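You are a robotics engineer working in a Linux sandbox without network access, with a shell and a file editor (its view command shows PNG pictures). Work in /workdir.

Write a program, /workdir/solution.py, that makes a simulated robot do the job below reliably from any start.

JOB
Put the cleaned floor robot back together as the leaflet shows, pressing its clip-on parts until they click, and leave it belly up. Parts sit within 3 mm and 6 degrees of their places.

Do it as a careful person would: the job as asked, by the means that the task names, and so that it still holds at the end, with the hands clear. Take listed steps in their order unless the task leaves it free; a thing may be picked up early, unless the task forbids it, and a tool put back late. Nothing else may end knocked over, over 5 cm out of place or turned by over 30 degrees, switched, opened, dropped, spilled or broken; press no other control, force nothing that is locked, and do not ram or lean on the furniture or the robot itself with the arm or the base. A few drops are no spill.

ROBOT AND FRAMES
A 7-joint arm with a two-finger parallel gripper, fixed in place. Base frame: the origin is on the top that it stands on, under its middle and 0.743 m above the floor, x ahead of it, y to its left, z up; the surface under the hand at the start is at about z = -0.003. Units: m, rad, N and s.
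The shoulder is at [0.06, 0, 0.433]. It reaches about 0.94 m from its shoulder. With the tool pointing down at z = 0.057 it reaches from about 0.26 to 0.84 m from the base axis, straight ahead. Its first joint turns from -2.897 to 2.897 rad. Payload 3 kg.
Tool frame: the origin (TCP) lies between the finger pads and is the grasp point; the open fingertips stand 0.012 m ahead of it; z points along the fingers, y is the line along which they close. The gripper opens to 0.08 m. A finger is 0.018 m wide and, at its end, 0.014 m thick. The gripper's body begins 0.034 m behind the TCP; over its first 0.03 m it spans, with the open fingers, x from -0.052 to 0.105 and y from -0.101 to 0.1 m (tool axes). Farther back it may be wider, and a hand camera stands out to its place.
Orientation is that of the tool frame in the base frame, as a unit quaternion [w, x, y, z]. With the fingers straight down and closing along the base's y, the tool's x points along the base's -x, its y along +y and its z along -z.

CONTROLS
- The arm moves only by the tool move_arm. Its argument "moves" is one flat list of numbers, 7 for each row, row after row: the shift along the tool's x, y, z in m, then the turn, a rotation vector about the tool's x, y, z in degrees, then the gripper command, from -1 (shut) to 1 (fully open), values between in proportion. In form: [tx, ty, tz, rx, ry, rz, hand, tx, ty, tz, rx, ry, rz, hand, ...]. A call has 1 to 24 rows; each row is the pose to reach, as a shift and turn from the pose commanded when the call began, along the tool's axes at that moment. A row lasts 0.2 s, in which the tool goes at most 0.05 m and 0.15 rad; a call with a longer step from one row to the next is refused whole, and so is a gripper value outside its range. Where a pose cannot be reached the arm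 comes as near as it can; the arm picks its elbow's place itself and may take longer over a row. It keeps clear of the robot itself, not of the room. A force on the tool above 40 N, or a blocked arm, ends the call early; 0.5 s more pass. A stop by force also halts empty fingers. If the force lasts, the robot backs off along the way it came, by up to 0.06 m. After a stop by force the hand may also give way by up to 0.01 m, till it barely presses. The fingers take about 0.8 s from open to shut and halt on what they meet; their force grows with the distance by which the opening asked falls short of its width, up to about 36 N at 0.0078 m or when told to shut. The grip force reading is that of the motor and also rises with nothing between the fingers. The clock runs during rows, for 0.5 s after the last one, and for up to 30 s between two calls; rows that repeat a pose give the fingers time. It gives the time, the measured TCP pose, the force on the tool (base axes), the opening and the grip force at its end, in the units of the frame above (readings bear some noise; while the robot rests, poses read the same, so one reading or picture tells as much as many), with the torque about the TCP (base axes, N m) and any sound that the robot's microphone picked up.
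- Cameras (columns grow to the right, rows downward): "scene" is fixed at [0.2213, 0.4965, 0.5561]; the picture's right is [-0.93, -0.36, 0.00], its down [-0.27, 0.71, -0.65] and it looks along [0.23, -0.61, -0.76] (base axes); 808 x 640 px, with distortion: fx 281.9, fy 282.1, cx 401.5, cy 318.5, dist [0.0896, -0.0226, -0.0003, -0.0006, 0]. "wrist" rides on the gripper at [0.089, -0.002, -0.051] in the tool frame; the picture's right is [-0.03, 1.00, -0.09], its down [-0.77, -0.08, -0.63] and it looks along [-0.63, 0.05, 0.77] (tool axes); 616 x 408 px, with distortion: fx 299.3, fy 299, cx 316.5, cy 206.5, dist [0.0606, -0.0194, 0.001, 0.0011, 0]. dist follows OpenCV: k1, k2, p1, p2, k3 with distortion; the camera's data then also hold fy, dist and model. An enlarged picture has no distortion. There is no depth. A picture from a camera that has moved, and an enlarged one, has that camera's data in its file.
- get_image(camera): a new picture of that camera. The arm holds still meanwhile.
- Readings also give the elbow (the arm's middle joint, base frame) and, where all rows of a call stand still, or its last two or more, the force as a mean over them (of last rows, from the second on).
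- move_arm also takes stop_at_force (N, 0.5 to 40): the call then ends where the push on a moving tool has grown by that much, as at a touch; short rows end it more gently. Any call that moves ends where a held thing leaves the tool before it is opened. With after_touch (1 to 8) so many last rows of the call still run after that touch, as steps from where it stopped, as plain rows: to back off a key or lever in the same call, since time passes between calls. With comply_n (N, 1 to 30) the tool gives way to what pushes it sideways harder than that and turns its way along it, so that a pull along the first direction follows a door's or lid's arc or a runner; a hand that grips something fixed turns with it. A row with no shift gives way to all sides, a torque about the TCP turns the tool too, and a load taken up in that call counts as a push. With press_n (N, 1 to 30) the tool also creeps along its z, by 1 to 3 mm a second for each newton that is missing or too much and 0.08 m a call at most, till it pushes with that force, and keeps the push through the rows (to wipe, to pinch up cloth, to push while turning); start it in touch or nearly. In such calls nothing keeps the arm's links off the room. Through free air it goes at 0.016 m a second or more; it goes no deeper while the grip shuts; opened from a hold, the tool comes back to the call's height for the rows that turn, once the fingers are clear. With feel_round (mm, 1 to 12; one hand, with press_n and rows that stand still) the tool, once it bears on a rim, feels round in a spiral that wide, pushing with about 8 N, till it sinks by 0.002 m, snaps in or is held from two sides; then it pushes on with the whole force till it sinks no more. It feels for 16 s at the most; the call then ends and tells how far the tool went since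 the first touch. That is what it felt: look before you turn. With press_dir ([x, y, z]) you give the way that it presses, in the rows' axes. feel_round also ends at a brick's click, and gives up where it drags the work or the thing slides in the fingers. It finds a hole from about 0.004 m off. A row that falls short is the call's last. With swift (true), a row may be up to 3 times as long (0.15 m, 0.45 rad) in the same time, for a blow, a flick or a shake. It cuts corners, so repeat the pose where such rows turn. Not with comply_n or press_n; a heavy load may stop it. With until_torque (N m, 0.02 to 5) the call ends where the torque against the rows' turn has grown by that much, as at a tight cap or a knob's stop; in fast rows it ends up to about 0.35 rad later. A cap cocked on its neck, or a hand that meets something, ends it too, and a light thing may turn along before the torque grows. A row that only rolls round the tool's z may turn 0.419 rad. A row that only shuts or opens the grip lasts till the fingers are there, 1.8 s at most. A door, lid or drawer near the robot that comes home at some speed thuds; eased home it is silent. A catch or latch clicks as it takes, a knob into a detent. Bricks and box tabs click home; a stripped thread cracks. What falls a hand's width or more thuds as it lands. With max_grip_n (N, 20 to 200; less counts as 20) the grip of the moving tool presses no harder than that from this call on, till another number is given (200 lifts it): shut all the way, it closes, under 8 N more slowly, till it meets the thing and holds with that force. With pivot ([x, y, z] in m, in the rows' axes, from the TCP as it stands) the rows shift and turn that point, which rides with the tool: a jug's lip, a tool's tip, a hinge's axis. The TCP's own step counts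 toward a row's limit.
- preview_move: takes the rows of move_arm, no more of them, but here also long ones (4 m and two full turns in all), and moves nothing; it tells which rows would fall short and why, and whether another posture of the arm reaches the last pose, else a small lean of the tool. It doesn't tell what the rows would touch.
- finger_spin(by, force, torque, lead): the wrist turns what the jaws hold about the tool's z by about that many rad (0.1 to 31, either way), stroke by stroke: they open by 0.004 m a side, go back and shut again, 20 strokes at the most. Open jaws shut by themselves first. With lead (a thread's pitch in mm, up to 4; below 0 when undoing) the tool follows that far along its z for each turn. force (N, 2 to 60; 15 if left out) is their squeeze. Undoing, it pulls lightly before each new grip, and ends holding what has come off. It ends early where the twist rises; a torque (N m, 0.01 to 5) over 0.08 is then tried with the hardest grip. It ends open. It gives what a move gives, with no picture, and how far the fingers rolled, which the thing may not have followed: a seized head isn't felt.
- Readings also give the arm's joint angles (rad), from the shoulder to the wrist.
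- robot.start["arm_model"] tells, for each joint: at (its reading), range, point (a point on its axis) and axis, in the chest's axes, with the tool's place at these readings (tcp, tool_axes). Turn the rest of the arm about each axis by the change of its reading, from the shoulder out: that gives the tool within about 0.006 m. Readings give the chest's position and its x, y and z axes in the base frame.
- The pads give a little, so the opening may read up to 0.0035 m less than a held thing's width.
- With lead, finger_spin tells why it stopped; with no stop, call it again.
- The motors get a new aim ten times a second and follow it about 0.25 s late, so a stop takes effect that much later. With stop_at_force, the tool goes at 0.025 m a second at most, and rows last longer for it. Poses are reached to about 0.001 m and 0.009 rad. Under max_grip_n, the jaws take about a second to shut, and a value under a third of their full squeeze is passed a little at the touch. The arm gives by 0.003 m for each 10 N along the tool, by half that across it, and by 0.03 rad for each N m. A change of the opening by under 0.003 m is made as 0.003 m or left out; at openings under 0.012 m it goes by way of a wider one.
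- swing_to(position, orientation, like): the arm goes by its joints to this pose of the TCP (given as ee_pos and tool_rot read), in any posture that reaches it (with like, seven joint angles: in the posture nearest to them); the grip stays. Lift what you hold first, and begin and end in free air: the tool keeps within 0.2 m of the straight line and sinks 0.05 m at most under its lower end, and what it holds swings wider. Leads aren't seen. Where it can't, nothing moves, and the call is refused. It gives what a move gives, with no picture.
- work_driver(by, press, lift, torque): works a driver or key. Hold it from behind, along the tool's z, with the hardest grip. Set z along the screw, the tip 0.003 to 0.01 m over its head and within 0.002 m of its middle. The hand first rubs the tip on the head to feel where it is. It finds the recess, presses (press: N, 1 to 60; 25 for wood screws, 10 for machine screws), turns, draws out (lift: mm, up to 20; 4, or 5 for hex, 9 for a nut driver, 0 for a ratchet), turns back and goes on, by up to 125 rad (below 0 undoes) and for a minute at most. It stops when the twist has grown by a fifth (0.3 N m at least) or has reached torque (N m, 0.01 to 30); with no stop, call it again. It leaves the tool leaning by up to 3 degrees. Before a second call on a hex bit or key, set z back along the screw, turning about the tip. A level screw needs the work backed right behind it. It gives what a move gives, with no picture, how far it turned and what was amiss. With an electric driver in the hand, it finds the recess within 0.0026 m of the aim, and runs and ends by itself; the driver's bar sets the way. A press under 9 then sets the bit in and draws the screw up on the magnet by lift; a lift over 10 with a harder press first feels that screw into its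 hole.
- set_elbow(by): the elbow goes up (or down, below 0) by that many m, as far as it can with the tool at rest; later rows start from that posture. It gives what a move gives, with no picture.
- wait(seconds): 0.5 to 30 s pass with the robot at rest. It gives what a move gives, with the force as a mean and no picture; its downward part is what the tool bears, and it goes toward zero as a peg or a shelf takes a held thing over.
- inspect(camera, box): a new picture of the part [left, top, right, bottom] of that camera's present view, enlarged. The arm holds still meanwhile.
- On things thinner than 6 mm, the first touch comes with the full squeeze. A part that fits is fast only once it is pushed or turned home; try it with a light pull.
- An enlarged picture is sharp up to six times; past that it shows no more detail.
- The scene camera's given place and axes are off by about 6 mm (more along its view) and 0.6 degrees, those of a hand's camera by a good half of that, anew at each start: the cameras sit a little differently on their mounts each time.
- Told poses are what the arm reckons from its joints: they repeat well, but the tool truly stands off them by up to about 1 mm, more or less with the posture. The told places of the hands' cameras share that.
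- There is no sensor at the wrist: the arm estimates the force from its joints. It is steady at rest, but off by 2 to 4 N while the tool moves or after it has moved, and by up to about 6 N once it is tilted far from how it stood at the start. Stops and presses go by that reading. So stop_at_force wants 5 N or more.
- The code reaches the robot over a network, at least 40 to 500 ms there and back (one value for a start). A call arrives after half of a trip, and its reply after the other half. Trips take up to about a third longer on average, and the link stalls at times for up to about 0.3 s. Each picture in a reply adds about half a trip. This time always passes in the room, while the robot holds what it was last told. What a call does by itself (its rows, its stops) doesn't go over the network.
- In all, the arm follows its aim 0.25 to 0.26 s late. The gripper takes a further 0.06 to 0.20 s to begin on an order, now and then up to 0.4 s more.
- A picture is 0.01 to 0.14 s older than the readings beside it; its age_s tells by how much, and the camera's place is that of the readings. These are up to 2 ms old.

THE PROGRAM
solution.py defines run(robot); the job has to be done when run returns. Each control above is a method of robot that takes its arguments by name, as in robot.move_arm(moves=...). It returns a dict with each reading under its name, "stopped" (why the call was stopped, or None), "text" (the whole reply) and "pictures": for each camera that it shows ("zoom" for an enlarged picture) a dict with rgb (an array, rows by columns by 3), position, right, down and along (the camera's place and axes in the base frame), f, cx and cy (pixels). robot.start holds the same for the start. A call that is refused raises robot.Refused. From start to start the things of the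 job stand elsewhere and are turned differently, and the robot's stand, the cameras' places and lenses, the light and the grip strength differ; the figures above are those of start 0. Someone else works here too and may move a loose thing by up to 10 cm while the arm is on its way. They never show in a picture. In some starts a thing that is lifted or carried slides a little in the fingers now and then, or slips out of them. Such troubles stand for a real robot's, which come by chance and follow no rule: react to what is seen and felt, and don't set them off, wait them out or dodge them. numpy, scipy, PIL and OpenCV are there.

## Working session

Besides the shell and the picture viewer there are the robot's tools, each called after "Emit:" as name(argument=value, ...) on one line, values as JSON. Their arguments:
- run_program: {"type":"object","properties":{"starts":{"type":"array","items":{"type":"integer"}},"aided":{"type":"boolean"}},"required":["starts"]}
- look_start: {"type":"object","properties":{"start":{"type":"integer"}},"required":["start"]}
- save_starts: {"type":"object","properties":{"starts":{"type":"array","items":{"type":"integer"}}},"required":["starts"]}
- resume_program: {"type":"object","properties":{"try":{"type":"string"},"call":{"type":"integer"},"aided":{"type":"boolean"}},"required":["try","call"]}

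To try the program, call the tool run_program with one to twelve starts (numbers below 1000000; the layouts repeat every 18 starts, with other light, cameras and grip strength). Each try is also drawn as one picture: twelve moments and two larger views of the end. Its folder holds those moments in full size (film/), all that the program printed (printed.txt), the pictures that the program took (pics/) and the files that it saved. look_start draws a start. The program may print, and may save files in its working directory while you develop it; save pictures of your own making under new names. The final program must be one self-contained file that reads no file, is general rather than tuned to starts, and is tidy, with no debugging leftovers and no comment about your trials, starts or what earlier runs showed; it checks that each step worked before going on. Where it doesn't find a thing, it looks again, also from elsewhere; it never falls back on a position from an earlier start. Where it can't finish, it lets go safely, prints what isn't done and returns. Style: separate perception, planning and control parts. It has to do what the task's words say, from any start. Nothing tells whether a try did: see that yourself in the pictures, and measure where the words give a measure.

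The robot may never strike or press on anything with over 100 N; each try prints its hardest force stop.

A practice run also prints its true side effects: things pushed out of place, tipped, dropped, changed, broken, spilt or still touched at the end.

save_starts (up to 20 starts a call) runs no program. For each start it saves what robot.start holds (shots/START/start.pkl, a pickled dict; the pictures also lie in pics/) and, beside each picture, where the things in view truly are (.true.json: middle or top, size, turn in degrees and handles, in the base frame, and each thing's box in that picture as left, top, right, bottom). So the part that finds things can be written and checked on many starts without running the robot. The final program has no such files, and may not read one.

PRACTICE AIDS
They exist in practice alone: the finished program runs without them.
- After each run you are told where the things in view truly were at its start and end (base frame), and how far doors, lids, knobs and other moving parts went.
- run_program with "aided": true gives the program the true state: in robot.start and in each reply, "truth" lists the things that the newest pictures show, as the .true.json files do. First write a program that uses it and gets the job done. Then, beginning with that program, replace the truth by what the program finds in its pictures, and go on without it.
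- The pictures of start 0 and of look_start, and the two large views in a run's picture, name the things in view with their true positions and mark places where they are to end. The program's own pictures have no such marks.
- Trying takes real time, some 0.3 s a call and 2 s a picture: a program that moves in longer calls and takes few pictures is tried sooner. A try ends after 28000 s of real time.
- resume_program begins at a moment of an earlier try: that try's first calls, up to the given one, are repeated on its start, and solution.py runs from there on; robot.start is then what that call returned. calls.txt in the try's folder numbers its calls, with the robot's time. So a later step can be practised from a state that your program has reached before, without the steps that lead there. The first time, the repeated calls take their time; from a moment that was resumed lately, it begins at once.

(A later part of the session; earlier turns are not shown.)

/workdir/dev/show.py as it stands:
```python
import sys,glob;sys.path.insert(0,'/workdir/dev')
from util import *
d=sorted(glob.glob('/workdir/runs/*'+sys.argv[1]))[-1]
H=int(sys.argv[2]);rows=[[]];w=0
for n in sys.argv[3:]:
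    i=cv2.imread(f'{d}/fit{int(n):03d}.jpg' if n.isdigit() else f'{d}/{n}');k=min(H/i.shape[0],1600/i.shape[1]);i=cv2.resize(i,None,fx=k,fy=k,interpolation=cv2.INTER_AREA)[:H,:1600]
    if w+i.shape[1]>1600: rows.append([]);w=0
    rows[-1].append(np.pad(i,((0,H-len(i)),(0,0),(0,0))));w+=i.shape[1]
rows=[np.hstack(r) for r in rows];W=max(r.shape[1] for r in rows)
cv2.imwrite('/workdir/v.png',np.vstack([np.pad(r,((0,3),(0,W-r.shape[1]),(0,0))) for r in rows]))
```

Emit:
run_program(starts=[12,13,55,56,57,62,68,69], aided=true)

```text
start 12: the program ran to its end; ended at 794 s after 540 calls; force stops 0; side effects: none; picture: runs/028_start12/film.png
truly, at the start (base frame, m): floor robot body middle [0.47, 0.052, 0.044], turned -125.0 degrees; battery pack middle [0.182, -0.138, 0.025], turned 70.0 degrees; brush roller middle [0.681, 0.297, 0.022], turned -126.0 degrees; dust box middle [0.643, 0.47, 0.029], turned -91.0 degrees; mesh screen middle [0.382, -0.192, 0.015], turned 37.0 degrees; pleated filter middle [0.295, -0.302, 0.015], turned -127.0 degrees; battery cover middle [0.172, -0.262, 0.014], turned -45.0 degrees; brush guard middle [0.814, 0.213, 0.017], turned -163.0 degrees; axle clip middle [0.583, 0.323, 0.015], turned 14.0 degrees; wheel module middle [0.559, 0.219, 0.039], turned 61.0 degrees; side brush middle [0.482, 0.333, 0.014], turned 43.0 degrees; axle clip middle [0.563, 0.385, 0.015], turned 169.0 degrees; wheel module middle [0.32, -0.091, 0.039], turned 29.0 degrees; ball caster middle [0.494, 0.397, 0.022], turned 10.0 degrees; mop plate middle [0.392, -0.294, 0.014], turned 48.0 degrees; orange t-shirt middle [0.321, -0.61, 0.042], its own corners (two of the hem, then the upper outer ends) [[0.289, -0.673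, 0.0], [0.411, -0.501, 0.007], [0.402, -0.603, 0.0], [0.371, -0.628, -0.001]], the middle of its top edge [0.42, -0.597, 0.0], 14% lying open
truly, at the end (base frame, m): floor robot body middle [0.471, 0.052, 0.044], turned -125.0 degrees; brush roller middle [0.481, 0.046, 0.061], turned -125.0 degrees; dust box middle [0.537, 0.005, 0.058], turned -125.0 degrees; mesh screen middle [0.537, 0.005, 0.065], turned 55.0 degrees; pleated filter middle [0.579, 0.054, 0.093], turned -16.0 degrees; battery cover middle [0.415, 0.091, 0.076], turned 55.0 degrees; brush guard middle [0.481, 0.045, 0.08], turned -125.0 degrees; axle clip middle [0.533, 0.12, 0.075], turned 55.0 degrees; wheel module middle [0.552, 0.146, 0.06], turned 55.0 degrees; side brush middle [0.46, 0.196, 0.081], turned -5.0 degrees; axle clip middle [0.428, -0.03, 0.075], turned -125.0 degrees; wheel module middle [0.409, -0.056, 0.061], turned -125.0 degrees; side brush middle [0.321, 0.034, 0.081], turned 115.0 degrees; ball caster middle [0.369, 0.124, 0.075], turned -75.0 degrees; mop plate middle [0.575, -0.021, 0.079], turned -125.0 degrees; service mat middle [0.458, 0.046, 0.005], turned -126.0 degrees
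All parts are home.

start 13: the program ran to its end; ended at 777 s after 429 calls; force stops 0; side effects: none; picture: runs/028_start13/film.png
truly, at the start (base frame, m): floor robot body middle [0.361, 0.072, 0.039], turned -80.0 degrees; battery pack middle [0.251, -0.222, 0.021], turned -180.0 degrees; brush roller middle [0.374, 0.386, 0.019], turned -89.0 degrees; dust box middle [0.207, 0.404, 0.025], turned -67.0 degrees; mesh screen middle [0.426, -0.141, 0.012], turned -119.0 degrees; pleated filter middle [0.363, -0.337, 0.012], turned -98.0 degrees; battery cover middle [0.237, -0.344, 0.011], turned 69.0 degrees; brush guard middle [0.498, 0.401, 0.015], turned 6.0 degrees; axle clip middle [0.291, 0.395, 0.012], turned 101.0 degrees; wheel module middle [0.341, 0.27, 0.034], turned -111.0 degrees; side brush middle [0.194, 0.282, 0.011], turned -164.0 degrees; axle clip middle [0.034, 0.356, 0.005], turned -6.0 degrees; wheel module middle [0.356, -0.121, 0.034], turned 105.0 degrees; side brush middle [0.342, -0.205, 0.011], turned 7.0 degrees; ball caster middle [0.244, 0.536, 0.012], turned -97.0 degrees; mop plate middle [0.5, -0.276, 0.011], turned -66.0 degrees
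truly, at the end (base frame, m): floor robot body middle [0.361, 0.073, 0.039], turned -80.0 degrees; brush roller middle [0.373, 0.075, 0.056], turned -80.0 degrees; dust box middle [0.436, 0.086, 0.053], turned -79.0 degrees; pleated filter middle [0.435, 0.086, 0.076], turned 101.0 degrees; battery cover middle [0.298, 0.061, 0.069], turned 100.0 degrees; brush guard middle [0.372, 0.075, 0.073], turned -80.0 degrees; axle clip middle [0.388, -0.01, 0.068], turned -80.0 degrees; wheel module middle [0.351, 0.189, 0.055], turned -80.0 degrees; side brush middle [0.239, 0.157, 0.074], turned 160.0 degrees; axle clip middle [0.357, 0.159, 0.068], turned -80.0 degrees; wheel module middle [0.393, -0.04, 0.055], turned 100.0 degrees; side brush middle [0.287, -0.053, 0.074], turned -79.0 degrees; ball caster middle [0.246, 0.052, 0.069], turned -2.0 degrees; mop plate middle [0.479, 0.094, 0.072], turned 100.0 degrees; leaflet middle [0.655, 0.112, 0.129], turned -87.0 degrees; service mat middle [0.353, 0.071, 0.003], turned -89.0 degrees
All parts are home.

start 55: the program ran to its end; ended at 1420 s after 761 calls; force stops 0; side effects: none; picture: runs/028_start55/film.png
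truly, at the start (base frame, m): floor robot body middle [0.459, -0.126, 0.04], turned -159.0 degrees; battery pack middle [0.184, -0.124, 0.021], turned -78.0 degrees; brush roller middle [0.891, 0.154, 0.01], turned 116.0 degrees; dust box middle [0.714, 0.215, 0.025], turned 180.0 degrees; mesh screen middle [0.276, -0.294, 0.011], turned 29.0 degrees; pleated filter middle [0.086, -0.387, 0.008], turned 111.0 degrees; battery cover middle [0.068, -0.212, 0.01], turned 118.0 degrees; brush guard middle [0.816, -0.051, 0.014], turned -23.0 degrees; axle clip middle [0.54, 0.274, 0.003], turned 59.0 degrees; wheel module middle [0.616, 0.026, 0.035], turned 49.0 degrees; side brush middle [0.564, 0.137, 0.01], turned 151.0 degrees; axle clip middle [0.78, 0.148, 0.011], turned 170.0 degrees; wheel module middle [0.289, -0.197, 0.035], turned 35.0 degrees; side brush middle [0.199, -0.26, 0.01], turned 6.0 degrees; ball caster middle [0.728, 0.133, 0.018], turned 78.0 degrees; mop plate middle [0.256, -0.448, 0.009], turned 177.0 degrees
truly, at the end (base frame, m): floor robot body middle [0.459, -0.126, 0.04], turned -159.0 degrees; battery pack middle [0.128, -0.143, 0.021], turned -72.0 degrees; brush roller middle [0.891, 0.154, 0.01], turned 116.0 degrees; dust box middle [0.714, 0.215, 0.025], turned 180.0 degrees; mesh screen middle [0.276, -0.294, 0.011], turned 29.0 degrees; pleated filter middle [0.086, -0.387, 0.008], turned 111.0 degrees; battery cover middle [0.068, -0.212, 0.01], turned 118.0 degrees; brush guard middle [0.816, -0.051, 0.014], turned -23.0 degrees; axle clip middle [0.54, 0.274, 0.003], turned 59.0 degrees; wheel module middle [0.616, 0.026, 0.035], turned 49.0 degrees; side brush middle [0.564, 0.137, 0.01], turned 151.0 degrees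; axle clip middle [0.78, 0.148, 0.011], turned 170.0 degrees; wheel module middle [0.289, -0.197, 0.035], turned 35.0 degrees; side brush middle [0.199, -0.26, 0.01], turned 6.0 degrees; ball caster middle [0.728, 0.133, 0.018], turned 78.0 degrees; mop plate middle [0.256, -0.448, 0.009], turned 177.0 degrees
battery pack: the jaws did not shut on it
battery pack: it lies askew in the fingers
battery pack: it lies askew in the fingers
battery pack: it lies askew in the fingers
battery pack: it lies askew in the fingers
battery pack: it lies askew in the fingers
battery pack: it lies askew in the fingers
battery pack: it lies askew in the fingers
battery pack: it lies askew in the fingers
battery pack: it lies askew in the fingers
battery pack: it lies askew in the fingers
battery pack: it lies askew in the fingers
battery pack: it lies askew in the fingers
battery pack: it lies askew in the fingers
Stopped: the battery pack cannot be fitted.
Not fitted: battery pack, battery cover, brush roller, axle clip, brush guard, wheel module, dust box, mesh screen, pleated filter, mop plate, side brush, ball caster

start 56: the program ran to its end; ended at 831 s after 512 calls; force stops 0; side effects: none; picture: runs/028_start56/film.png
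truly, at the start (base frame, m): floor robot body middle [0.42, -0.026, 0.036], turned -130.0 degrees; battery pack middle [0.156, -0.173, 0.017], turned 173.0 degrees; brush roller middle [0.619, 0.234, 0.014], turned -40.0 degrees; dust box middle [0.588, 0.428, 0.019], turned -107.0 degrees; mesh screen middle [0.343, -0.242, 0.008], turned 157.0 degrees; pleated filter middle [0.136, -0.349, 0.007], turned -6.0 degrees; battery cover middle [0.04, -0.258, 0.006], turned -11.0 degrees; brush guard middle [0.764, 0.128, 0.009], turned -33.0 degrees; axle clip middle [0.651, 0.386, 0.0], turned -155.0 degrees; wheel module middle [0.52, 0.16, 0.03], turned -152.0 degrees; side brush middle [0.454, 0.261, 0.007], turned 11.0 degrees; axle clip middle [0.387, 0.364, 0.0], turned 176.0 degrees; wheel module middle [0.267, -0.168, 0.03], turned 56.0 degrees; side brush middle [0.219, -0.244, 0.007], turned -161.0 degrees; ball caster middle [0.604, 0.331, 0.015], turned 112.0 degrees; mop plate middle [0.34, -0.441, 0.005], turned -60.0 degrees
truly, at the end (base frame, m): floor robot body middle [0.421, -0.026, 0.036], turned -130.0 degrees; brush roller middle [0.429, -0.033, 0.052], turned -130.0 degrees; dust box middle [0.481, -0.076, 0.049], turned -130.0 degrees; pleated filter middle [0.481, -0.075, 0.073], turned 50.0 degrees; battery cover middle [0.371, 0.017, 0.066], turned -130.0 degrees; brush guard middle [0.43, -0.033, 0.07], turned -130.0 degrees; axle clip middle [0.487, 0.034, 0.065], turned -130.0 degrees; wheel module middle [0.507, 0.057, 0.051], turned -130.0 degrees; side brush middle [0.409, 0.125, 0.071], turned 110.0 degrees; axle clip middle [0.373, -0.1, 0.065], turned -130.0 degrees; wheel module middle [0.353, -0.123, 0.051], turned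 50.0 degrees; side brush middle [0.291, -0.042, 0.071], turned -10.0 degrees; ball caster middle [0.33, 0.052, 0.066], turned -133.0 degrees; mop plate middle [0.514, -0.105, 0.069], turned 50.0 degrees; service mat middle [0.414, -0.016, -0.002], turned -127.0 degrees; leaflet middle [0.665, -0.189, 0.124], turned -125.0 degrees
All parts are home.

start 57: the program ran to its end; ended at 1892 s after 922 calls; force stops 0; side effects: none; picture: runs/028_start57/film.png
truly, at the start (base frame, m): floor robot body middle [0.452, 0.403, 0.04], turned 141.0 degrees; battery pack middle [0.274, 0.632, 0.022], turned 177.0 degrees; brush roller middle [0.71, 0.235, 0.019], turned 14.0 degrees; dust box middle [0.829, 0.344, 0.026], turned -43.0 degrees; mesh screen middle [0.203, 0.469, 0.013], turned -39.0 degrees; pleated filter middle [0.036, 0.564, 0.012], turned 92.0 degrees; battery cover middle [0.09, 0.692, 0.01], turned 4.0 degrees; brush guard middle [0.668, 0.092, 0.015], turned -70.0 degrees; axle clip middle [0.823, 0.275, 0.013], turned 89.0 degrees; wheel module middle [0.621, 0.322, 0.035], turned -26.0 degrees; side brush middle [0.704, 0.403, 0.012], turned -60.0 degrees; axle clip middle [0.855, 0.19, 0.005], turned 132.0 degrees; wheel module middle [0.287, 0.503, 0.035], turned 140.0 degrees; side brush middle [0.209, 0.551, 0.012], turned -24.0 degrees; ball caster middle [0.679, 0.334, 0.02], turned -3.0 degrees; mop plate middle [0.062, 0.423, 0.01], turned -39.0 degrees
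truly, at the end (base frame, m): floor robot body middle [0.454, 0.399, 0.04], turned 141.0 degrees; brush roller middle [0.447, 0.39, 0.057], turned 141.0 degrees; dust box middle [0.83, 0.344, 0.026], turned -43.0 degrees; mesh screen middle [0.204, 0.47, 0.013], turned -39.0 degrees; pleated filter middle [0.036, 0.564, 0.012], turned 92.0 degrees; battery cover middle [0.494, 0.45, 0.071], turned -39.0 degrees; brush guard middle [0.447, 0.39, 0.074], turned -39.0 degrees; axle clip middle [0.515, 0.336, 0.07], turned -39.0 degrees; wheel module middle [0.539, 0.317, 0.059], turned -39.0 degrees; side brush middle [0.704, 0.404, 0.012], turned -60.0 degrees; axle clip middle [0.378, 0.444, 0.07], turned 141.0 degrees; wheel module middle [0.354, 0.464, 0.056], turned 141.0 degrees; side brush middle [0.209, 0.551, 0.012], turned -24.0 degrees; ball caster middle [0.68, 0.335, 0.02], turned -3.0 degrees; mop plate middle [0.062, 0.423, 0.01], turned -38.0 degrees; service mat middle [0.442, 0.416, 0.003], turned 150.0 degrees
wheel module: it does not go home
wheel module: the jaws did not shut on it
wheel module: the jaws did not shut on it
wheel module: it has moved
wheel module: no grasp reaches it
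wheel module: no grasp reaches it
wheel module: no grasp reaches it
wheel module: no grasp reaches it
wheel module: no grasp reaches it
wheel module: no grasp reaches it
wheel module: no grasp reaches it
wheel module: no grasp reaches it
wheel module: no grasp reaches it
wheel module: no grasp reaches it
wheel module: no grasp reaches it
wheel module: no grasp reaches it
wheel module: no grasp reaches it
wheel module: no grasp reaches it
wheel module: no grasp reaches it
wheel module: no grasp reaches it
wheel module: no grasp reaches it
wheel module: no grasp reaches it
wheel module: no grasp reaches it
wheel module: no grasp reaches it
wheel module: no grasp reaches it
wheel module: no grasp reaches it
wheel module: no grasp reaches it
Stopped: the wheel module cannot be fitted.
Not fitted: wheel module, dust box, mesh screen, pleated filter, mop plate, side brush, ball caster

start 62: the program ran to its end; ended at 2286 s after 832 calls; force stops 0; side effects: none; picture: runs/028_start62/film.png
truly, at the start (base frame, m): floor robot body middle [0.38, 0.065, 0.043], turned -87.0 degrees; battery pack middle [0.236, -0.21, 0.024], turned -132.0 degrees; brush roller middle [0.431, 0.41, 0.021], turned -95.0 degrees; dust box middle [0.381, 0.564, 0.025], turned -155.0 degrees; mesh screen middle [0.422, -0.184, 0.014], turned 76.0 degrees; pleated filter middle [0.377, -0.371, 0.014], turned 152.0 degrees; battery cover middle [0.228, -0.332, 0.013], turned -132.0 degrees; brush guard middle [0.563, 0.441, 0.017], turned -125.0 degrees; axle clip middle [0.275, 0.455, 0.014], turned 62.0 degrees; wheel module middle [0.367, 0.267, 0.038], turned 116.0 degrees; side brush middle [0.258, 0.324, 0.013], turned -146.0 degrees; axle clip middle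 [0.264, 0.404, 0.014], turned 111.0 degrees; wheel module middle [0.338, -0.13, 0.038], turned 77.0 degrees; side brush middle [0.32, -0.218, 0.013], turned 144.0 degrees; ball caster middle [0.147, 0.356, 0.013], turned -103.0 degrees; mop plate middle [0.506, -0.246, 0.013], turned 103.0 degrees
truly, at the end (base frame, m): 
mop plate: it slipped out of the fingers
mop plate: it slipped out of the fingers
Stopped: the mop plate is nowhere to be seen.
Not fitted: mop plate, side brush, ball caster

start 68: the program ran to its end; ended at 811 s after 518 calls; force stops 1, the hardest at 45 N; side effects: none; picture: runs/028_start68/film.png
truly, at the start (base frame, m): floor robot body middle [0.461, 0.012, 0.04], turned -135.0 degrees; battery pack middle [0.213, -0.072, 0.021], turned 58.0 degrees; brush roller middle [0.757, 0.339, 0.018], turned 128.0 degrees; dust box middle [0.619, 0.383, 0.025], turned 50.0 degrees; mesh screen middle [0.366, -0.202, 0.012], turned 53.0 degrees; pleated filter middle [0.2, -0.328, 0.011], turned -161.0 degrees; battery cover middle [0.07, -0.212, 0.01], turned -126.0 degrees; brush guard middle [0.851, 0.18, 0.014], turned -167.0 degrees; axle clip middle [0.704, 0.458, 0.004], turned 71.0 degrees; wheel module middle [0.596, 0.177, 0.035], turned -94.0 degrees; side brush middle [0.529, 0.297, 0.011], turned 26.0 degrees; axle clip middle [0.682, 0.315, 0.012], turned -63.0 degrees; wheel module middle [0.32, -0.117, 0.035], turned 65.0 degrees; side brush middle [0.285, -0.177, 0.011], turned 20.0 degrees; ball caster middle [0.641, 0.287, 0.019], turned -102.0 degrees; mop plate middle [0.333, -0.355, 0.011], turned -137.0 degrees
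truly, at the end (base frame, m): floor robot body middle [0.462, 0.012, 0.04], turned -135.0 degrees; brush roller middle [0.471, 0.005, 0.057], turned -135.0 degrees; dust box middle [0.517, -0.043, 0.054], turned 45.0 degrees; pleated filter middle [0.516, -0.043, 0.078], turned -135.0 degrees; battery cover middle [0.415, 0.06, 0.071], turned -136.0 degrees; brush guard middle [0.47, 0.004, 0.075], turned -135.0 degrees; axle clip middle [0.407, -0.058, 0.07], turned 45.0 degrees; wheel module middle [0.556, 0.089, 0.056], turned -135.0 degrees; side brush middle [0.476, 0.153, 0.076], turned -15.0 degrees; axle clip middle [0.533, 0.067, 0.07], turned 45.0 degrees; wheel module middle [0.384, -0.08, 0.056], turned -135.0 degrees; side brush middle [0.311, 0.003, 0.076], turned -135.0 degrees; ball caster middle [0.376, 0.099, 0.071], turned 177.0 degrees; mop plate middle [0.549, -0.075, 0.074], turned 45.0 degrees; service mat middle [0.468, 0.02, 0.002], turned -133.0 degrees; leaflet middle [0.732, -0.189, 0.128], turned -132.0 degrees
All parts are home.

start 69: the program ran to its end; ended at 1125 s after 578 calls; force stops 1, the hardest at 54 N; side effects: none; picture: runs/028_start69/film.png
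truly, at the start (base frame, m): floor robot body middle [0.344, 0.298, 0.039], turned -92.0 degrees; battery pack middle [0.202, 0.072, 0.02], turned 1.0 degrees; brush roller middle [0.408, 0.613, 0.016], turned 148.0 degrees; dust box middle [0.222, 0.767, 0.022], turned -135.0 degrees; mesh screen middle [0.404, 0.056, 0.01], turned 91.0 degrees; pleated filter middle [0.348, -0.177, 0.006], turned -153.0 degrees; battery cover middle [0.219, -0.136, 0.008], turned -50.0 degrees; brush guard middle [0.512, 0.688, 0.012], turned 74.0 degrees; axle clip middle [0.214, 0.653, 0.01], turned -151.0 degrees; wheel module middle [0.335, 0.501, 0.033], turned 132.0 degrees; side brush middle [0.061, 0.529, 0.001], turned -26.0 degrees; axle clip middle [0.308, 0.726, 0.01], turned -54.0 degrees; wheel module middle [0.328, 0.103, 0.033], turned -98.0 degrees; side brush middle [0.332, 0.018, 0.009], turned 177.0 degrees; ball caster middle [0.316, 0.625, 0.017], turned -14.0 degrees; mop plate middle [0.486, -0.092, 0.009], turned 20.0 degrees
truly, at the end (base frame, m): floor robot body middle [0.345, 0.299, 0.039], turned -92.0 degrees; brush roller middle [0.357, 0.3, 0.056], turned -92.0 degrees; dust box middle [0.426, 0.297, 0.053], turned -92.0 degrees; pleated filter middle [0.426, 0.297, 0.078], turned -92.0 degrees; battery cover middle [0.277, 0.302, 0.07], turned -92.0 degrees; brush guard middle [0.357, 0.299, 0.074], turned -92.0 degrees; axle clip middle [0.36, 0.39, 0.069], turned -92.0 degrees; wheel module middle [0.361, 0.422, 0.055], turned 88.0 degrees; side brush middle [0.23, 0.203, 0.076], turned 148.0 degrees; axle clip middle [0.354, 0.208, 0.069], turned -92.0 degrees; wheel module middle [0.352, 0.176, 0.055], turned 88.0 degrees; side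 brush middle [0.247, 0.397, 0.076], turned -92.0 degrees; ball caster middle [0.221, 0.304, 0.07], turned -34.0 degrees; mop plate middle [0.471, 0.295, 0.074], turned 88.0 degrees; service mat middle [0.345, 0.299, 0.0], turned -92.0 degrees; leaflet middle [0.668, 0.317, 0.126], turned -93.0 degrees
dust box: it slipped out of the fingers
All parts are home.
```

```bash
cd /workdir; ./lg 028_start12 . 170 | awk '/examined pleated/,/examined mop/'; ./lg 028_start12 'review (pleated|mesh|dust)|moved pleated'
```

```text
399 575: examined pleated filter 0.771 0.832 1 {17.6 0.2 1.0|-0 t0}  #59
401 578: examined mop plate 0.931 0.931 1 {0.3 -0.1 0.9|1 t0}  #60
439 638:   ~ moved pleated filter [2 1 6] 0 
440 639:   ~ moved pleated filter [-2 0 -6] 0 
444 643:   ~ moved pleated filter [2 0 4] 0 
445 644:   ~ moved pleated filter [-1 1 -4] 1 
449 647:   ~ moved pleated filter [49 39 15] -60 
450 649:   ~ moved pleated filter [-2 15 -8] -11 
538 794: review dust box 0.863 0.0135 {-0.9 -0.3 0.9|0 t0} 
538 794: review mesh screen 0 0 {0.9 0.3 -0.1|0 t0} 
538 794: review pleated filter 0.682 1 {-26.9 -57.7 -8.9|71 t0} 
```

```bash
cd /workdir && ./lg 028_start55 . 170 | awk '/surveyed/,0' | grep -v 'refus\|checkpoint' | head -32
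```

```text
150 192: surveyed 15 21 
153 202: examined battery pack 0.978 0.978 1 {-0.6 -1.0 -0.8|0 t0}  #5
155 209: grasp battery pack 1.83 0 False 0.0744 0.08 
157 212: confirm 0.972 0.986 1 {-0.2 -0.9 -0.4|0 t0}  #6
158 214:   ~ moved battery pack [-52 -20 0] 6 
160 218: gripped 0 0.0744 [0 -3.8 2] 
160 218: TROUBLE battery pack the jaws did not shut on it 
170 230: relocated 0.904 <-0.1 0.2 0.2|-0.1 0 0>  #7
172 236: examined battery pack 0.927 0.927 1 {-1.0 -1.8 -0.9|-0 t0}  #8
174 243: grasp battery pack 1.7 0 False 0.0372 0.053 
176 244: confirm 0.808 0.729 1 {-0.4 -1.1 -0.2|-0 t0}  #9
180 251: gripped 0.0371 0.0372 [-0.9 -0.9 3.7] 
181 253:   > out of reach, approached as far as the arm can: row 4 (row 4: the arm would meet the robot's body; short by 0.008 m and 0 rad) 
182 253: in hand 0.416 0.64 <-1.0 0 1.0|0 -0.8 0> {0.1 -0.6 -1.7|-0 t1}  #10
183 255: TROUBLE battery pack it lies askew in the fingers 
185 257:   ~ moved battery pack [-1 0 -23] 0 
192 266: relocated 0.902 <0 -0.2 -0.1|-0.1 0 0>  #11
197 269: doubtful battery pack 0.981 {1.8 -0.6 38.6|-0 t176} 
208 298: examined battery pack 0.912 0.912 1 {-0.3 -0.6 -0.2|-0 t0}  #12
218 319: examined battery pack 0.934 0.934 1 {-0.5 -0.7 -0.3|-0 t0}  #13
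220 336: grasp battery pack 1.7 0 False 0.0372 0.053 
222 338: confirm 0.903 0.729 1 {-0.4 -0.6 -0.2|-0 t0}  #14
226 346: gripped 0.0371 0.0372 [-0.9 -1.3 4.2] 
227 347:   > out of reach, approached as far as the arm can: row 4 (row 4: the arm would meet the robot's body; short by 0.008 m and 0 rad) 
228 347: in hand 0.488 0.635 <-1.4 0.1 -0.3|-0.2 3.7 0.4> {-2.1 -0.4 -0.8|-1 t3}  #15
229 349: TROUBLE battery pack it lies askew in the fingers 
231 352:   ~ moved battery pack [0 0 -22] 0 
238 360: relocated 0.902 <0.1 0.1 -0.1|0 0 0>  #16
243 364: doubtful battery pack 0.982 {3.0 -0.7 40.3|-1 t167} 
254 391: examined battery pack 0.954 0.954 1 {-0.3 -1.0 -0.4|-0 t0}  #17
264 413: examined battery pack 0.93 0.93 1 {-0.1 -0.8 -0.3|-0 t0}  #18
266 429: grasp battery pack 1.7 0 False 0.0372 0.053 
```

```bash
cd /workdir && ./lg 028_start12 '^4[0-5][0-9] ' 150 | grep -v 'refus\|checkpoint' | head -34; python3 dev/show.py 028_start12 300 59 61 62 63
```

```text
401 578: examined mop plate 0.931 0.931 1 {0.3 -0.1 0.9|1 t0}  #60
401 578: grasp pleated filter 0.0543 0.0163 True 0.0492 0.065 
403 582: confirm 0.79 0.748 1 {14.2 -0.2 1.0|-0 t0}  #61
407 589: gripped 0.0483 0.0492 [0.2 -2.7 0.5] 
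409 590: in hand 0.897 0.921 <1.2 -0.6 2.0|0.7 3.2 1.1> {11.7 -0.8 -0.5|-1 t3}  #62
413 596: in hand 0.906 0.921 <-0.2 0.1 0.1|0.6 0 -0.1> {13.5 -0.5 0.2|-1 t0}  #63
413 596: body 0.986 0.0475 <0.4 -0.1 0.1|0 0 0> 2  #64
415 601:   at 73.73 for 72 [-1.2 -0.4 7.5] 
415 601: release at 73.73 0 
420 608:   > stopped in row 6: touch 
421 610:   > stopped in row 8: touch 
421 610: pushed pleated filter 2.24 [-0.7 -1.5 1.7] 
422 611: SEATED pleated filter 0 {13.2 1.2 -2.8|0 t0} 
425 614: examined mop plate 0.932 0.932 1 {0 -0.1 1.0|1 t0}  #65
425 614: grasp mop plate 0.0518 8.44e-05 True 0.0315 0.047 
427 620: confirm 0.935 0.956 1 {0.1 0.1 1.2|1 t0}  #66
431 626: gripped 0.0309 0.0315 [-0.7 1.2 -0.3] 
433 627: in hand 0.982 0.502 <0.4 0 0.4|0 -0.1 0.2> {0.9 -0.5 0.5|0 t0}  #67
438 636: in hand 0.967 0.466 <0.4 -0.2 -0.8|0.2 -2.0 0.7> {-0.1 1.3 3.6|-1 t2}  #68
438 636: body 0.996 0.0548 <-0.6 -0.1 -0.5|0.1 0.1 0> 2  #69
439 638:   ~ moved pleated filter [2 1 6] 0 
439 638:   > stopped in row 6: touch 
440 639:   ~ moved pleated filter [-2 0 -6] 0 
443 640: in hand 0.981 0.51 <-0.4 0.2 0.8|-0.1 1.9 -0.7> {0.3 -0.1 1.4|1 t2}  #70
443 640: body 0.996 0.0585 <-0.2 -0.2 0.1|0 0 0> 2  #71
444 643:   ~ moved pleated filter [2 0 4] 0 
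444 643:   > stopped in row 5: touch 
445 644:   ~ moved pleated filter [-1 1 -4] 1 
448 645: in hand 0.977 0.51 <-0.1 0 0.1|0 0 0> {-0.6 -0.3 1.2|0 t0}  #72
448 645: body 0.996 0.0567 <0.1 -0.1 -0.2|0 0 0> 2  #73
449 647:   ~ moved pleated filter [49 39 15] -60 
450 649:   ~ moved pleated filter [-2 15 -8] -11 
450 649:   at 69.17 for 69 [-0.6 -0.5 0.3] 
452 654:   > stopped in row 17: touch 
```

View /workdir/v.png

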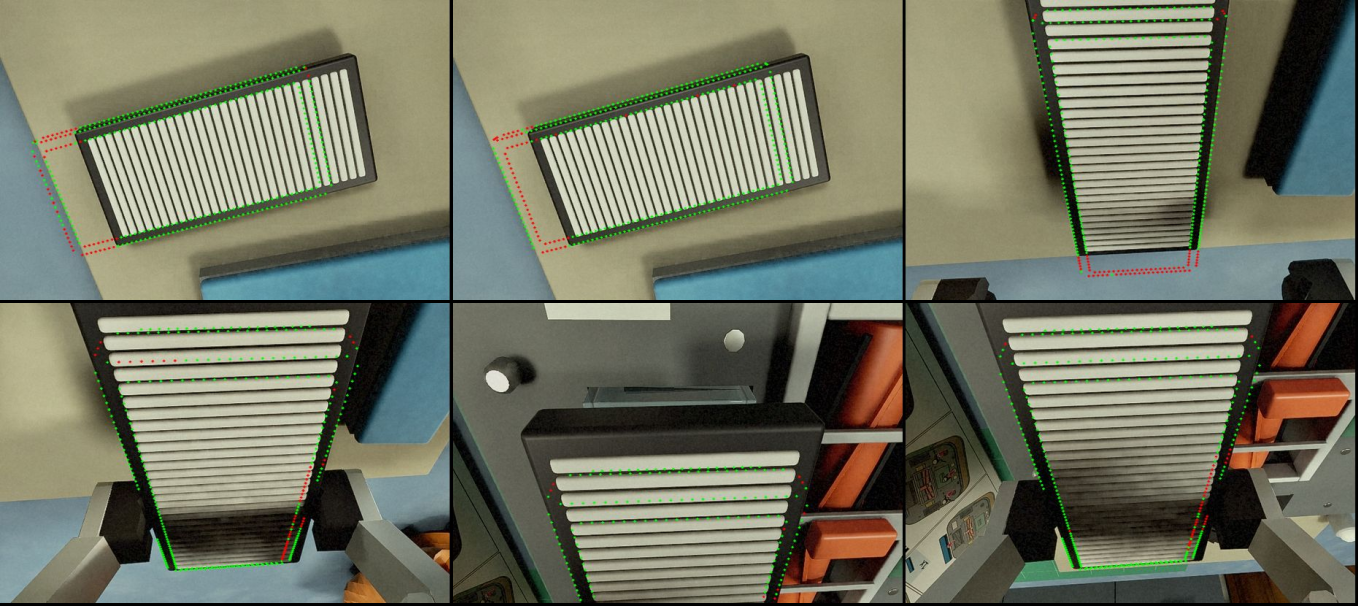

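```bash
cd /workdir && ./lg 028_start57 . 150 | awk '/SEATED brush guard/,0' | grep -v 'refus\|checkpoint' | head -64 | tail -48
```

```text
297 491:   ~ moved wheel module [0 0 -6] 0 
297 491:   > heard: snap | stopped in row 21: touch 
297 491: pushed wheel module 0.397 [-4.1 -1.5 4] 
298 492: SEATED wheel module 1 {0.4 -0.9 -0.2|0 t0} 
301 497: examined wheel module 0.968 0.968 1 {0.2 1.0 -0.2|-0 t0}  #50
301 497: grasp wheel module 0.0176 0 True 0.0168 0.033 
303 500: confirm 0.967 0.971 1 {0.4 0.9 -0.3|-0 t0}  #51
307 506: gripped 0.0166 0.0168 [-1.1 0.2 1.2] 
309 508: in hand 0.943 0.636 <-0.3 0.4 0.5|0.3 -0.2 0.1> {1.3 0.1 -1.2|-0 t0}  #52
313 510: in hand 0.969 0.641 <0 0 -0.2|0 0.1 0.1> {0.8 0.6 -0.8|-1 t0}  #53
313 510: body 0.968 0.0905 <0 -0.6 0.1|0 0 0> 2  #54
315 515:   at 60.79 for 61 [0.2 -0.1 -1.6] 
316 517:   > stopped in row 10: touch 
316 517: release at 38.11 0 
321 524:   > stopped in row 6: touch 
322 528:   > stopped in row 21: touch 
322 528: pushed wheel module 16.48 [-1.5 -1 1.9] 
325 532:   > stopped in row 5: touch 
327 539:   ~ moved wheel module [0 0 -11] 0 
327 539:   > stopped in row 7: touch 
327 539: pushed wheel module 3.86 [-1.7 -0.6 1.5] 
328 540: TROUBLE wheel module it does not go home 
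335 548: relocated 0.913 <-0.3 -0.4 -0.2|-0.1 0 0>  #55
337 550: examined wheel module 0.727 0.831 0.991 {-0.4 -4.5 34.0|1 t7}  #56
337 550: grasp wheel module 0.309 0 True 0.0168 0.033 
339 554: confirm 0.731 0.679 0.929 {-0.1 -0.7 29.7|1 t0}  #57
343 560: gripped 0 0.0168 [-1.3 -0.2 1] 
343 560: TROUBLE wheel module the jaws did not shut on it 
350 568: relocated 0.906 <-0.1 -0.1 0.1|0 0 0>  #58
352 571: examined wheel module 0.741 0.773 0.849 {-31.4 -0.7 37.9|1 t0}  #59
352 571: grasp wheel module 0.41 0 True 0.0168 0.049 
354 574: confirm 0.764 0.778 0.913 {-33.9 -1.9 30.2|0 t0}  #60
358 581: gripped 0 0.0168 [-2.8 -0.7 0.1] 
358 581: TROUBLE wheel module the jaws did not shut on it 
365 588: relocated 0.912 <0.2 0.2 -0.2|0 0 0>  #61
367 590: examined wheel module 0.728 0.782 0.869 {-36.7 -1.7 30.0|2 t0}  #62
367 590: grasp wheel module 0.411 0 True 0.0168 0.049 
369 594: confirm 0.633 0.501 0.784 {-36.2 -1.5 30.0|2 t0}  #63
369 594: TROUBLE wheel module it has moved 
374 599: relocated 0.907 <0.1 -0.1 0.2|0 0 0>  #64
384 615: examined wheel module 0.429 0.466 0.916 {-37.0 -1.2 29.9|1 t0}  #65
389 621: doubtful wheel module 0.577 {-153.1 -2.5 -30.5|-82 t5} 
399 639: examined wheel module 0.391 0.466 0.957 {-150.7 -73.8 -24.4|-80 t0}  #66
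399 639: doubtful wheel module 0.554 {-140.3 -83.6 -29.1|-81 t5} 
409 660: examined wheel module 0.484 0.55 1 {-142.8 -79.8 -35.2|-81 t6}  #67
514 747: doubtful wheel module 0.6 {197.1 -63.4 -24.4|-81 t4} 
516 753: examined wheel module 0.414 0.68 0.946 {203.8 -22.2 -28.6|-81 t0}  #68
516 753: doubtful wheel module 0.581 {-176.5 -473.3 -27.1|8 t0} 
```

```bash
cd /workdir && ./lg 028_start62 . 150 | awk '/SEATED pleated/,0' | grep -v 'refus\|checkpoint' | head -42
```

```text
345 574: SEATED pleated filter 0 {0.5 -0.8 0.4|0 t0} 
348 579: examined mop plate 0.91 0.91 1 {0.1 0.2 0.7|-0 t0}  #58
348 579: grasp mop plate 0.153 0.0811 True 0.0317 0.048 
350 585: confirm 0.918 0.964 0.814 {-0.1 0.4 1.1|-0 t0}  #59
354 592: gripped 0.0312 0.0317 [-0.8 0.9 0.5] 
356 594: in hand 0.704 0.203 <-11.7 0 -0.9|0 -27.6 0> {15.4 0.2 65.8|-0 t28}  #60
357 595:   > stopped in row 1: the held thing left the tool 
357 595: TROUBLE mop plate it slipped out of the fingers 
366 605: relocated 0.973 <-0.4 0.2 0|0 -0.1 -0.1>  #61
371 609: doubtful mop plate 0.977 {0.5 -0.6 7.0|-0 t7} 
381 648: examined mop plate 0.923 0.923 1 {0.5 0.2 0.6|-0 t0}  #62
391 686: examined mop plate 0.924 0.924 1 {0.7 0.1 0.7|-0 t0}  #63
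391 686: grasp mop plate 0.566 0.494 True 0.0317 0.048 
393 705: confirm 0.926 0.946 0.819 {0.6 0.2 0.8|-0 t0}  #64
397 714: gripped 0.0312 0.0317 [-0.5 0.8 1.7] 
399 715: in hand 0.976 0.336 <0.5 0 0.1|0 0 0> {-0.7 0.2 0.3|-0 t0}  #65
401 719:   > stopped: the held thing left the tool 
401 719: TROUBLE mop plate it slipped out of the fingers 
410 728: relocated 0.977 <0 -0.1 0|0 0 0>  #66
420 759: doubtful mop plate 0.986 {143.6 -97.8 -85.2|-14 t173} 
432 799: examined mop plate 0.529 0.882 1 {146.0 -98.2 -105.6|-14 t5}  #67
432 799: doubtful mop plate 0.932 {197.6 38.9 69.3|-77 t90} 
443 833: examined mop plate 0.409 0.409 0.656 {204.7 43.5 -30.2|81 t162}  #68
443 833: doubtful mop plate 0.907 {179.8 -110.0 -101.7|-13 t160} 
454 867: examined mop plate 0.492 0.821 0.934 {108.6 -89.1 -106.2|-14 t5}  #69
454 867: doubtful mop plate 0.848 {178.2 -71.0 3.8|-18 t156} 
465 899: examined mop plate 0.495 0.495 1 {165.2 -95.8 -20.2|-14 t173}  #70
505 1138: doubtful mop plate 0.987 {146.1 -98.6 -87.8|-14 t178} 
517 1177: examined mop plate 0.535 0.892 1 {145.8 -98.4 -105.9|-14 t4}  #71
517 1177: doubtful mop plate 0.959 {342.2 -141.2 -17.6|-20 t151} 
530 1217: examined mop plate 0.575 0.575 0.995 {240.6 -149.4 38.9|-11 t144}  #72
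530 1217: doubtful mop plate 0.925 {203.5 68.9 73.6|-86 t90} 
540 1251: examined mop plate 0.542 0.542 1 {211.5 116.6 -13.0|81 t175}  #73
540 1251: doubtful mop plate 0.919 {305.6 -92.0 91.6|-49 t90} 
550 1286: examined mop plate 0.444 0.444 1 {326.8 -76.6 47.8|-10 t178}  #74
661 1736: doubtful mop plate 0.93 {763.1 -354.5 -127.3|72 t180} 
674 1775: examined mop plate 0.384 0.538 1 {774.1 -343.4 -109.9|72 t38}  #75
674 1775: doubtful mop plate 0.914 {797.7 -269.2 -143.3|72 t175} 
685 1813: examined mop plate 0.489 0.656 0.968 {797.7 -242.9 -120.4|72 t12}  #76
685 1813: doubtful mop plate 0.871 {137.1 -137.8 -94.3|-15 t91} 
685 1813: doubtful mop plate 0.854 {817.6 -206.0 -96.2|72 t170} 
695 1852: examined mop plate 0.516 0.516 1 {812.7 -205.8 -93.1|72 t176}  #77
```

```bash
cd /workdir && for s in 68 69; do echo == $s; ./lg 028_start$s . 150 | grep -v 'refus\|checkpoint' | grep -B4 -A3 'passed its limit'; done; ./lg 028_start69 . 130 | grep -v 'refus\|checkpoint' | grep -B3 -A14 'TROUBLE'; python3 dev/show.py 028_start62 240 65 67; cp v.png v1.png; python3 dev/show.py 028_start55 240 10 15; python3 -c "
import cv2,numpy as np
a,b=cv2.imread('v1.png'),cv2.imread('v.png'); w=max(a.shape[1],b.shape[1]); cv2.imwrite('v.png',np.vstack([np.pad(i,((0,0),(0,w-i.shape[1]),(0,0))) for i in (a,b)]))"
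```

```text
== 68
498 789: body 0.976 0.0503 <-0.3 -0.2 -0.2|0 -0.1 0.2> 1  #91
500 793:   at 61.19 for 61 [-1 -0.8 1.8] 
501 794: release at 56.79 0 
506 801:   > stopped in row 6: touch 
507 804:   > heard: snap | stopped in row 12: the force on the tool passed its limit at 45 N (the readings are from after the stop) 
507 804: pushed ball caster 0.36 [-1.7 -1.1 1.5] 
508 805: SEATED ball caster 1 {-0.3 0.1 0.2|-12 t0} 
514 811: relocated 0.967 <0.1 -0.1 0.5|0 -0.1 -0.1>  #92
== 69
548 1096: body 0.967 0.042 <0.2 0.1 -0.2|0 0 0.1> 2  #94
550 1103:   at 61.45 for 61 [0.9 -0.1 0.3] 
551 1104: release at 56.84 0 
556 1112:   > stopped in row 6: touch 
557 1115:   > heard: snap | stopped in row 8: the force on the tool passed its limit at 54 N (the readings are from after the stop) 
557 1115: pushed ball caster 0.792 [0.7 -0.4 -0.1] 
558 1116: SEATED ball caster 1 {-0.1 -0.7 0.4|2 t0} 
564 1124: relocated 0.962 <-0.2 -0.3 0.3|0 -0.1 0>  #95
345 668: gripped 0.0484 0.0488 [1.7 -0.6 0.5] 
348 670: in hand 0.986 0.932 <-0.4 0 0.1|0.5 0.1 0> {2.6 0.6 1.0|0 t7}  #52
349 675:   > stopped: the held thing left the tool 
349 675: TROUBLE dust box it slipped out of the fingers 
357 685: relocated 0.964 <-0.1 0 -0.2|-0.1 0 -0.1>  #53
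362 690: doubtful dust box 0.977 {4.4 -1.9 18.0|-0 t175} 
372 730: examined dust box 0.941 0.941 1 {1.2 -0.7 -0.1|-0 t0}  #54
382 768: examined dust box 0.929 0.929 1 {1.3 -0.6 -0.1|-0 t0}  #55
382 768: grasp dust box 0.016 0 True 0.0488 0.065 
384 787: confirm 0.933 0.949 1 {1.3 -0.6 -0.2|-0 t0}  #56
388 798: gripped 0.0484 0.0488 [1.6 0.3 -0.5] 
391 800: in hand 0.994 0.821 <-0.5 0.1 0|0.3 -0.4 -0.1> {0 -1.0 0.3|0 t0}  #57
395 806: in hand 0.99 0.821 <0.4 -0.1 -0.2|-0.1 0.1 0.1> {0.4 -0.4 0.5|1 t1}  #58
395 806: body 0.976 0.0731 <-0.1 0.4 0.1|0 0.1 0> 2  #59
397 813:   at 61.15 for 61 [1.3 -0.4 -0.1] 
398 815: release at 46.92 0 
399 816:   ~ moved dust box [0 0 -16] 1 
403 823:   > stopped in row 11: touch 
```

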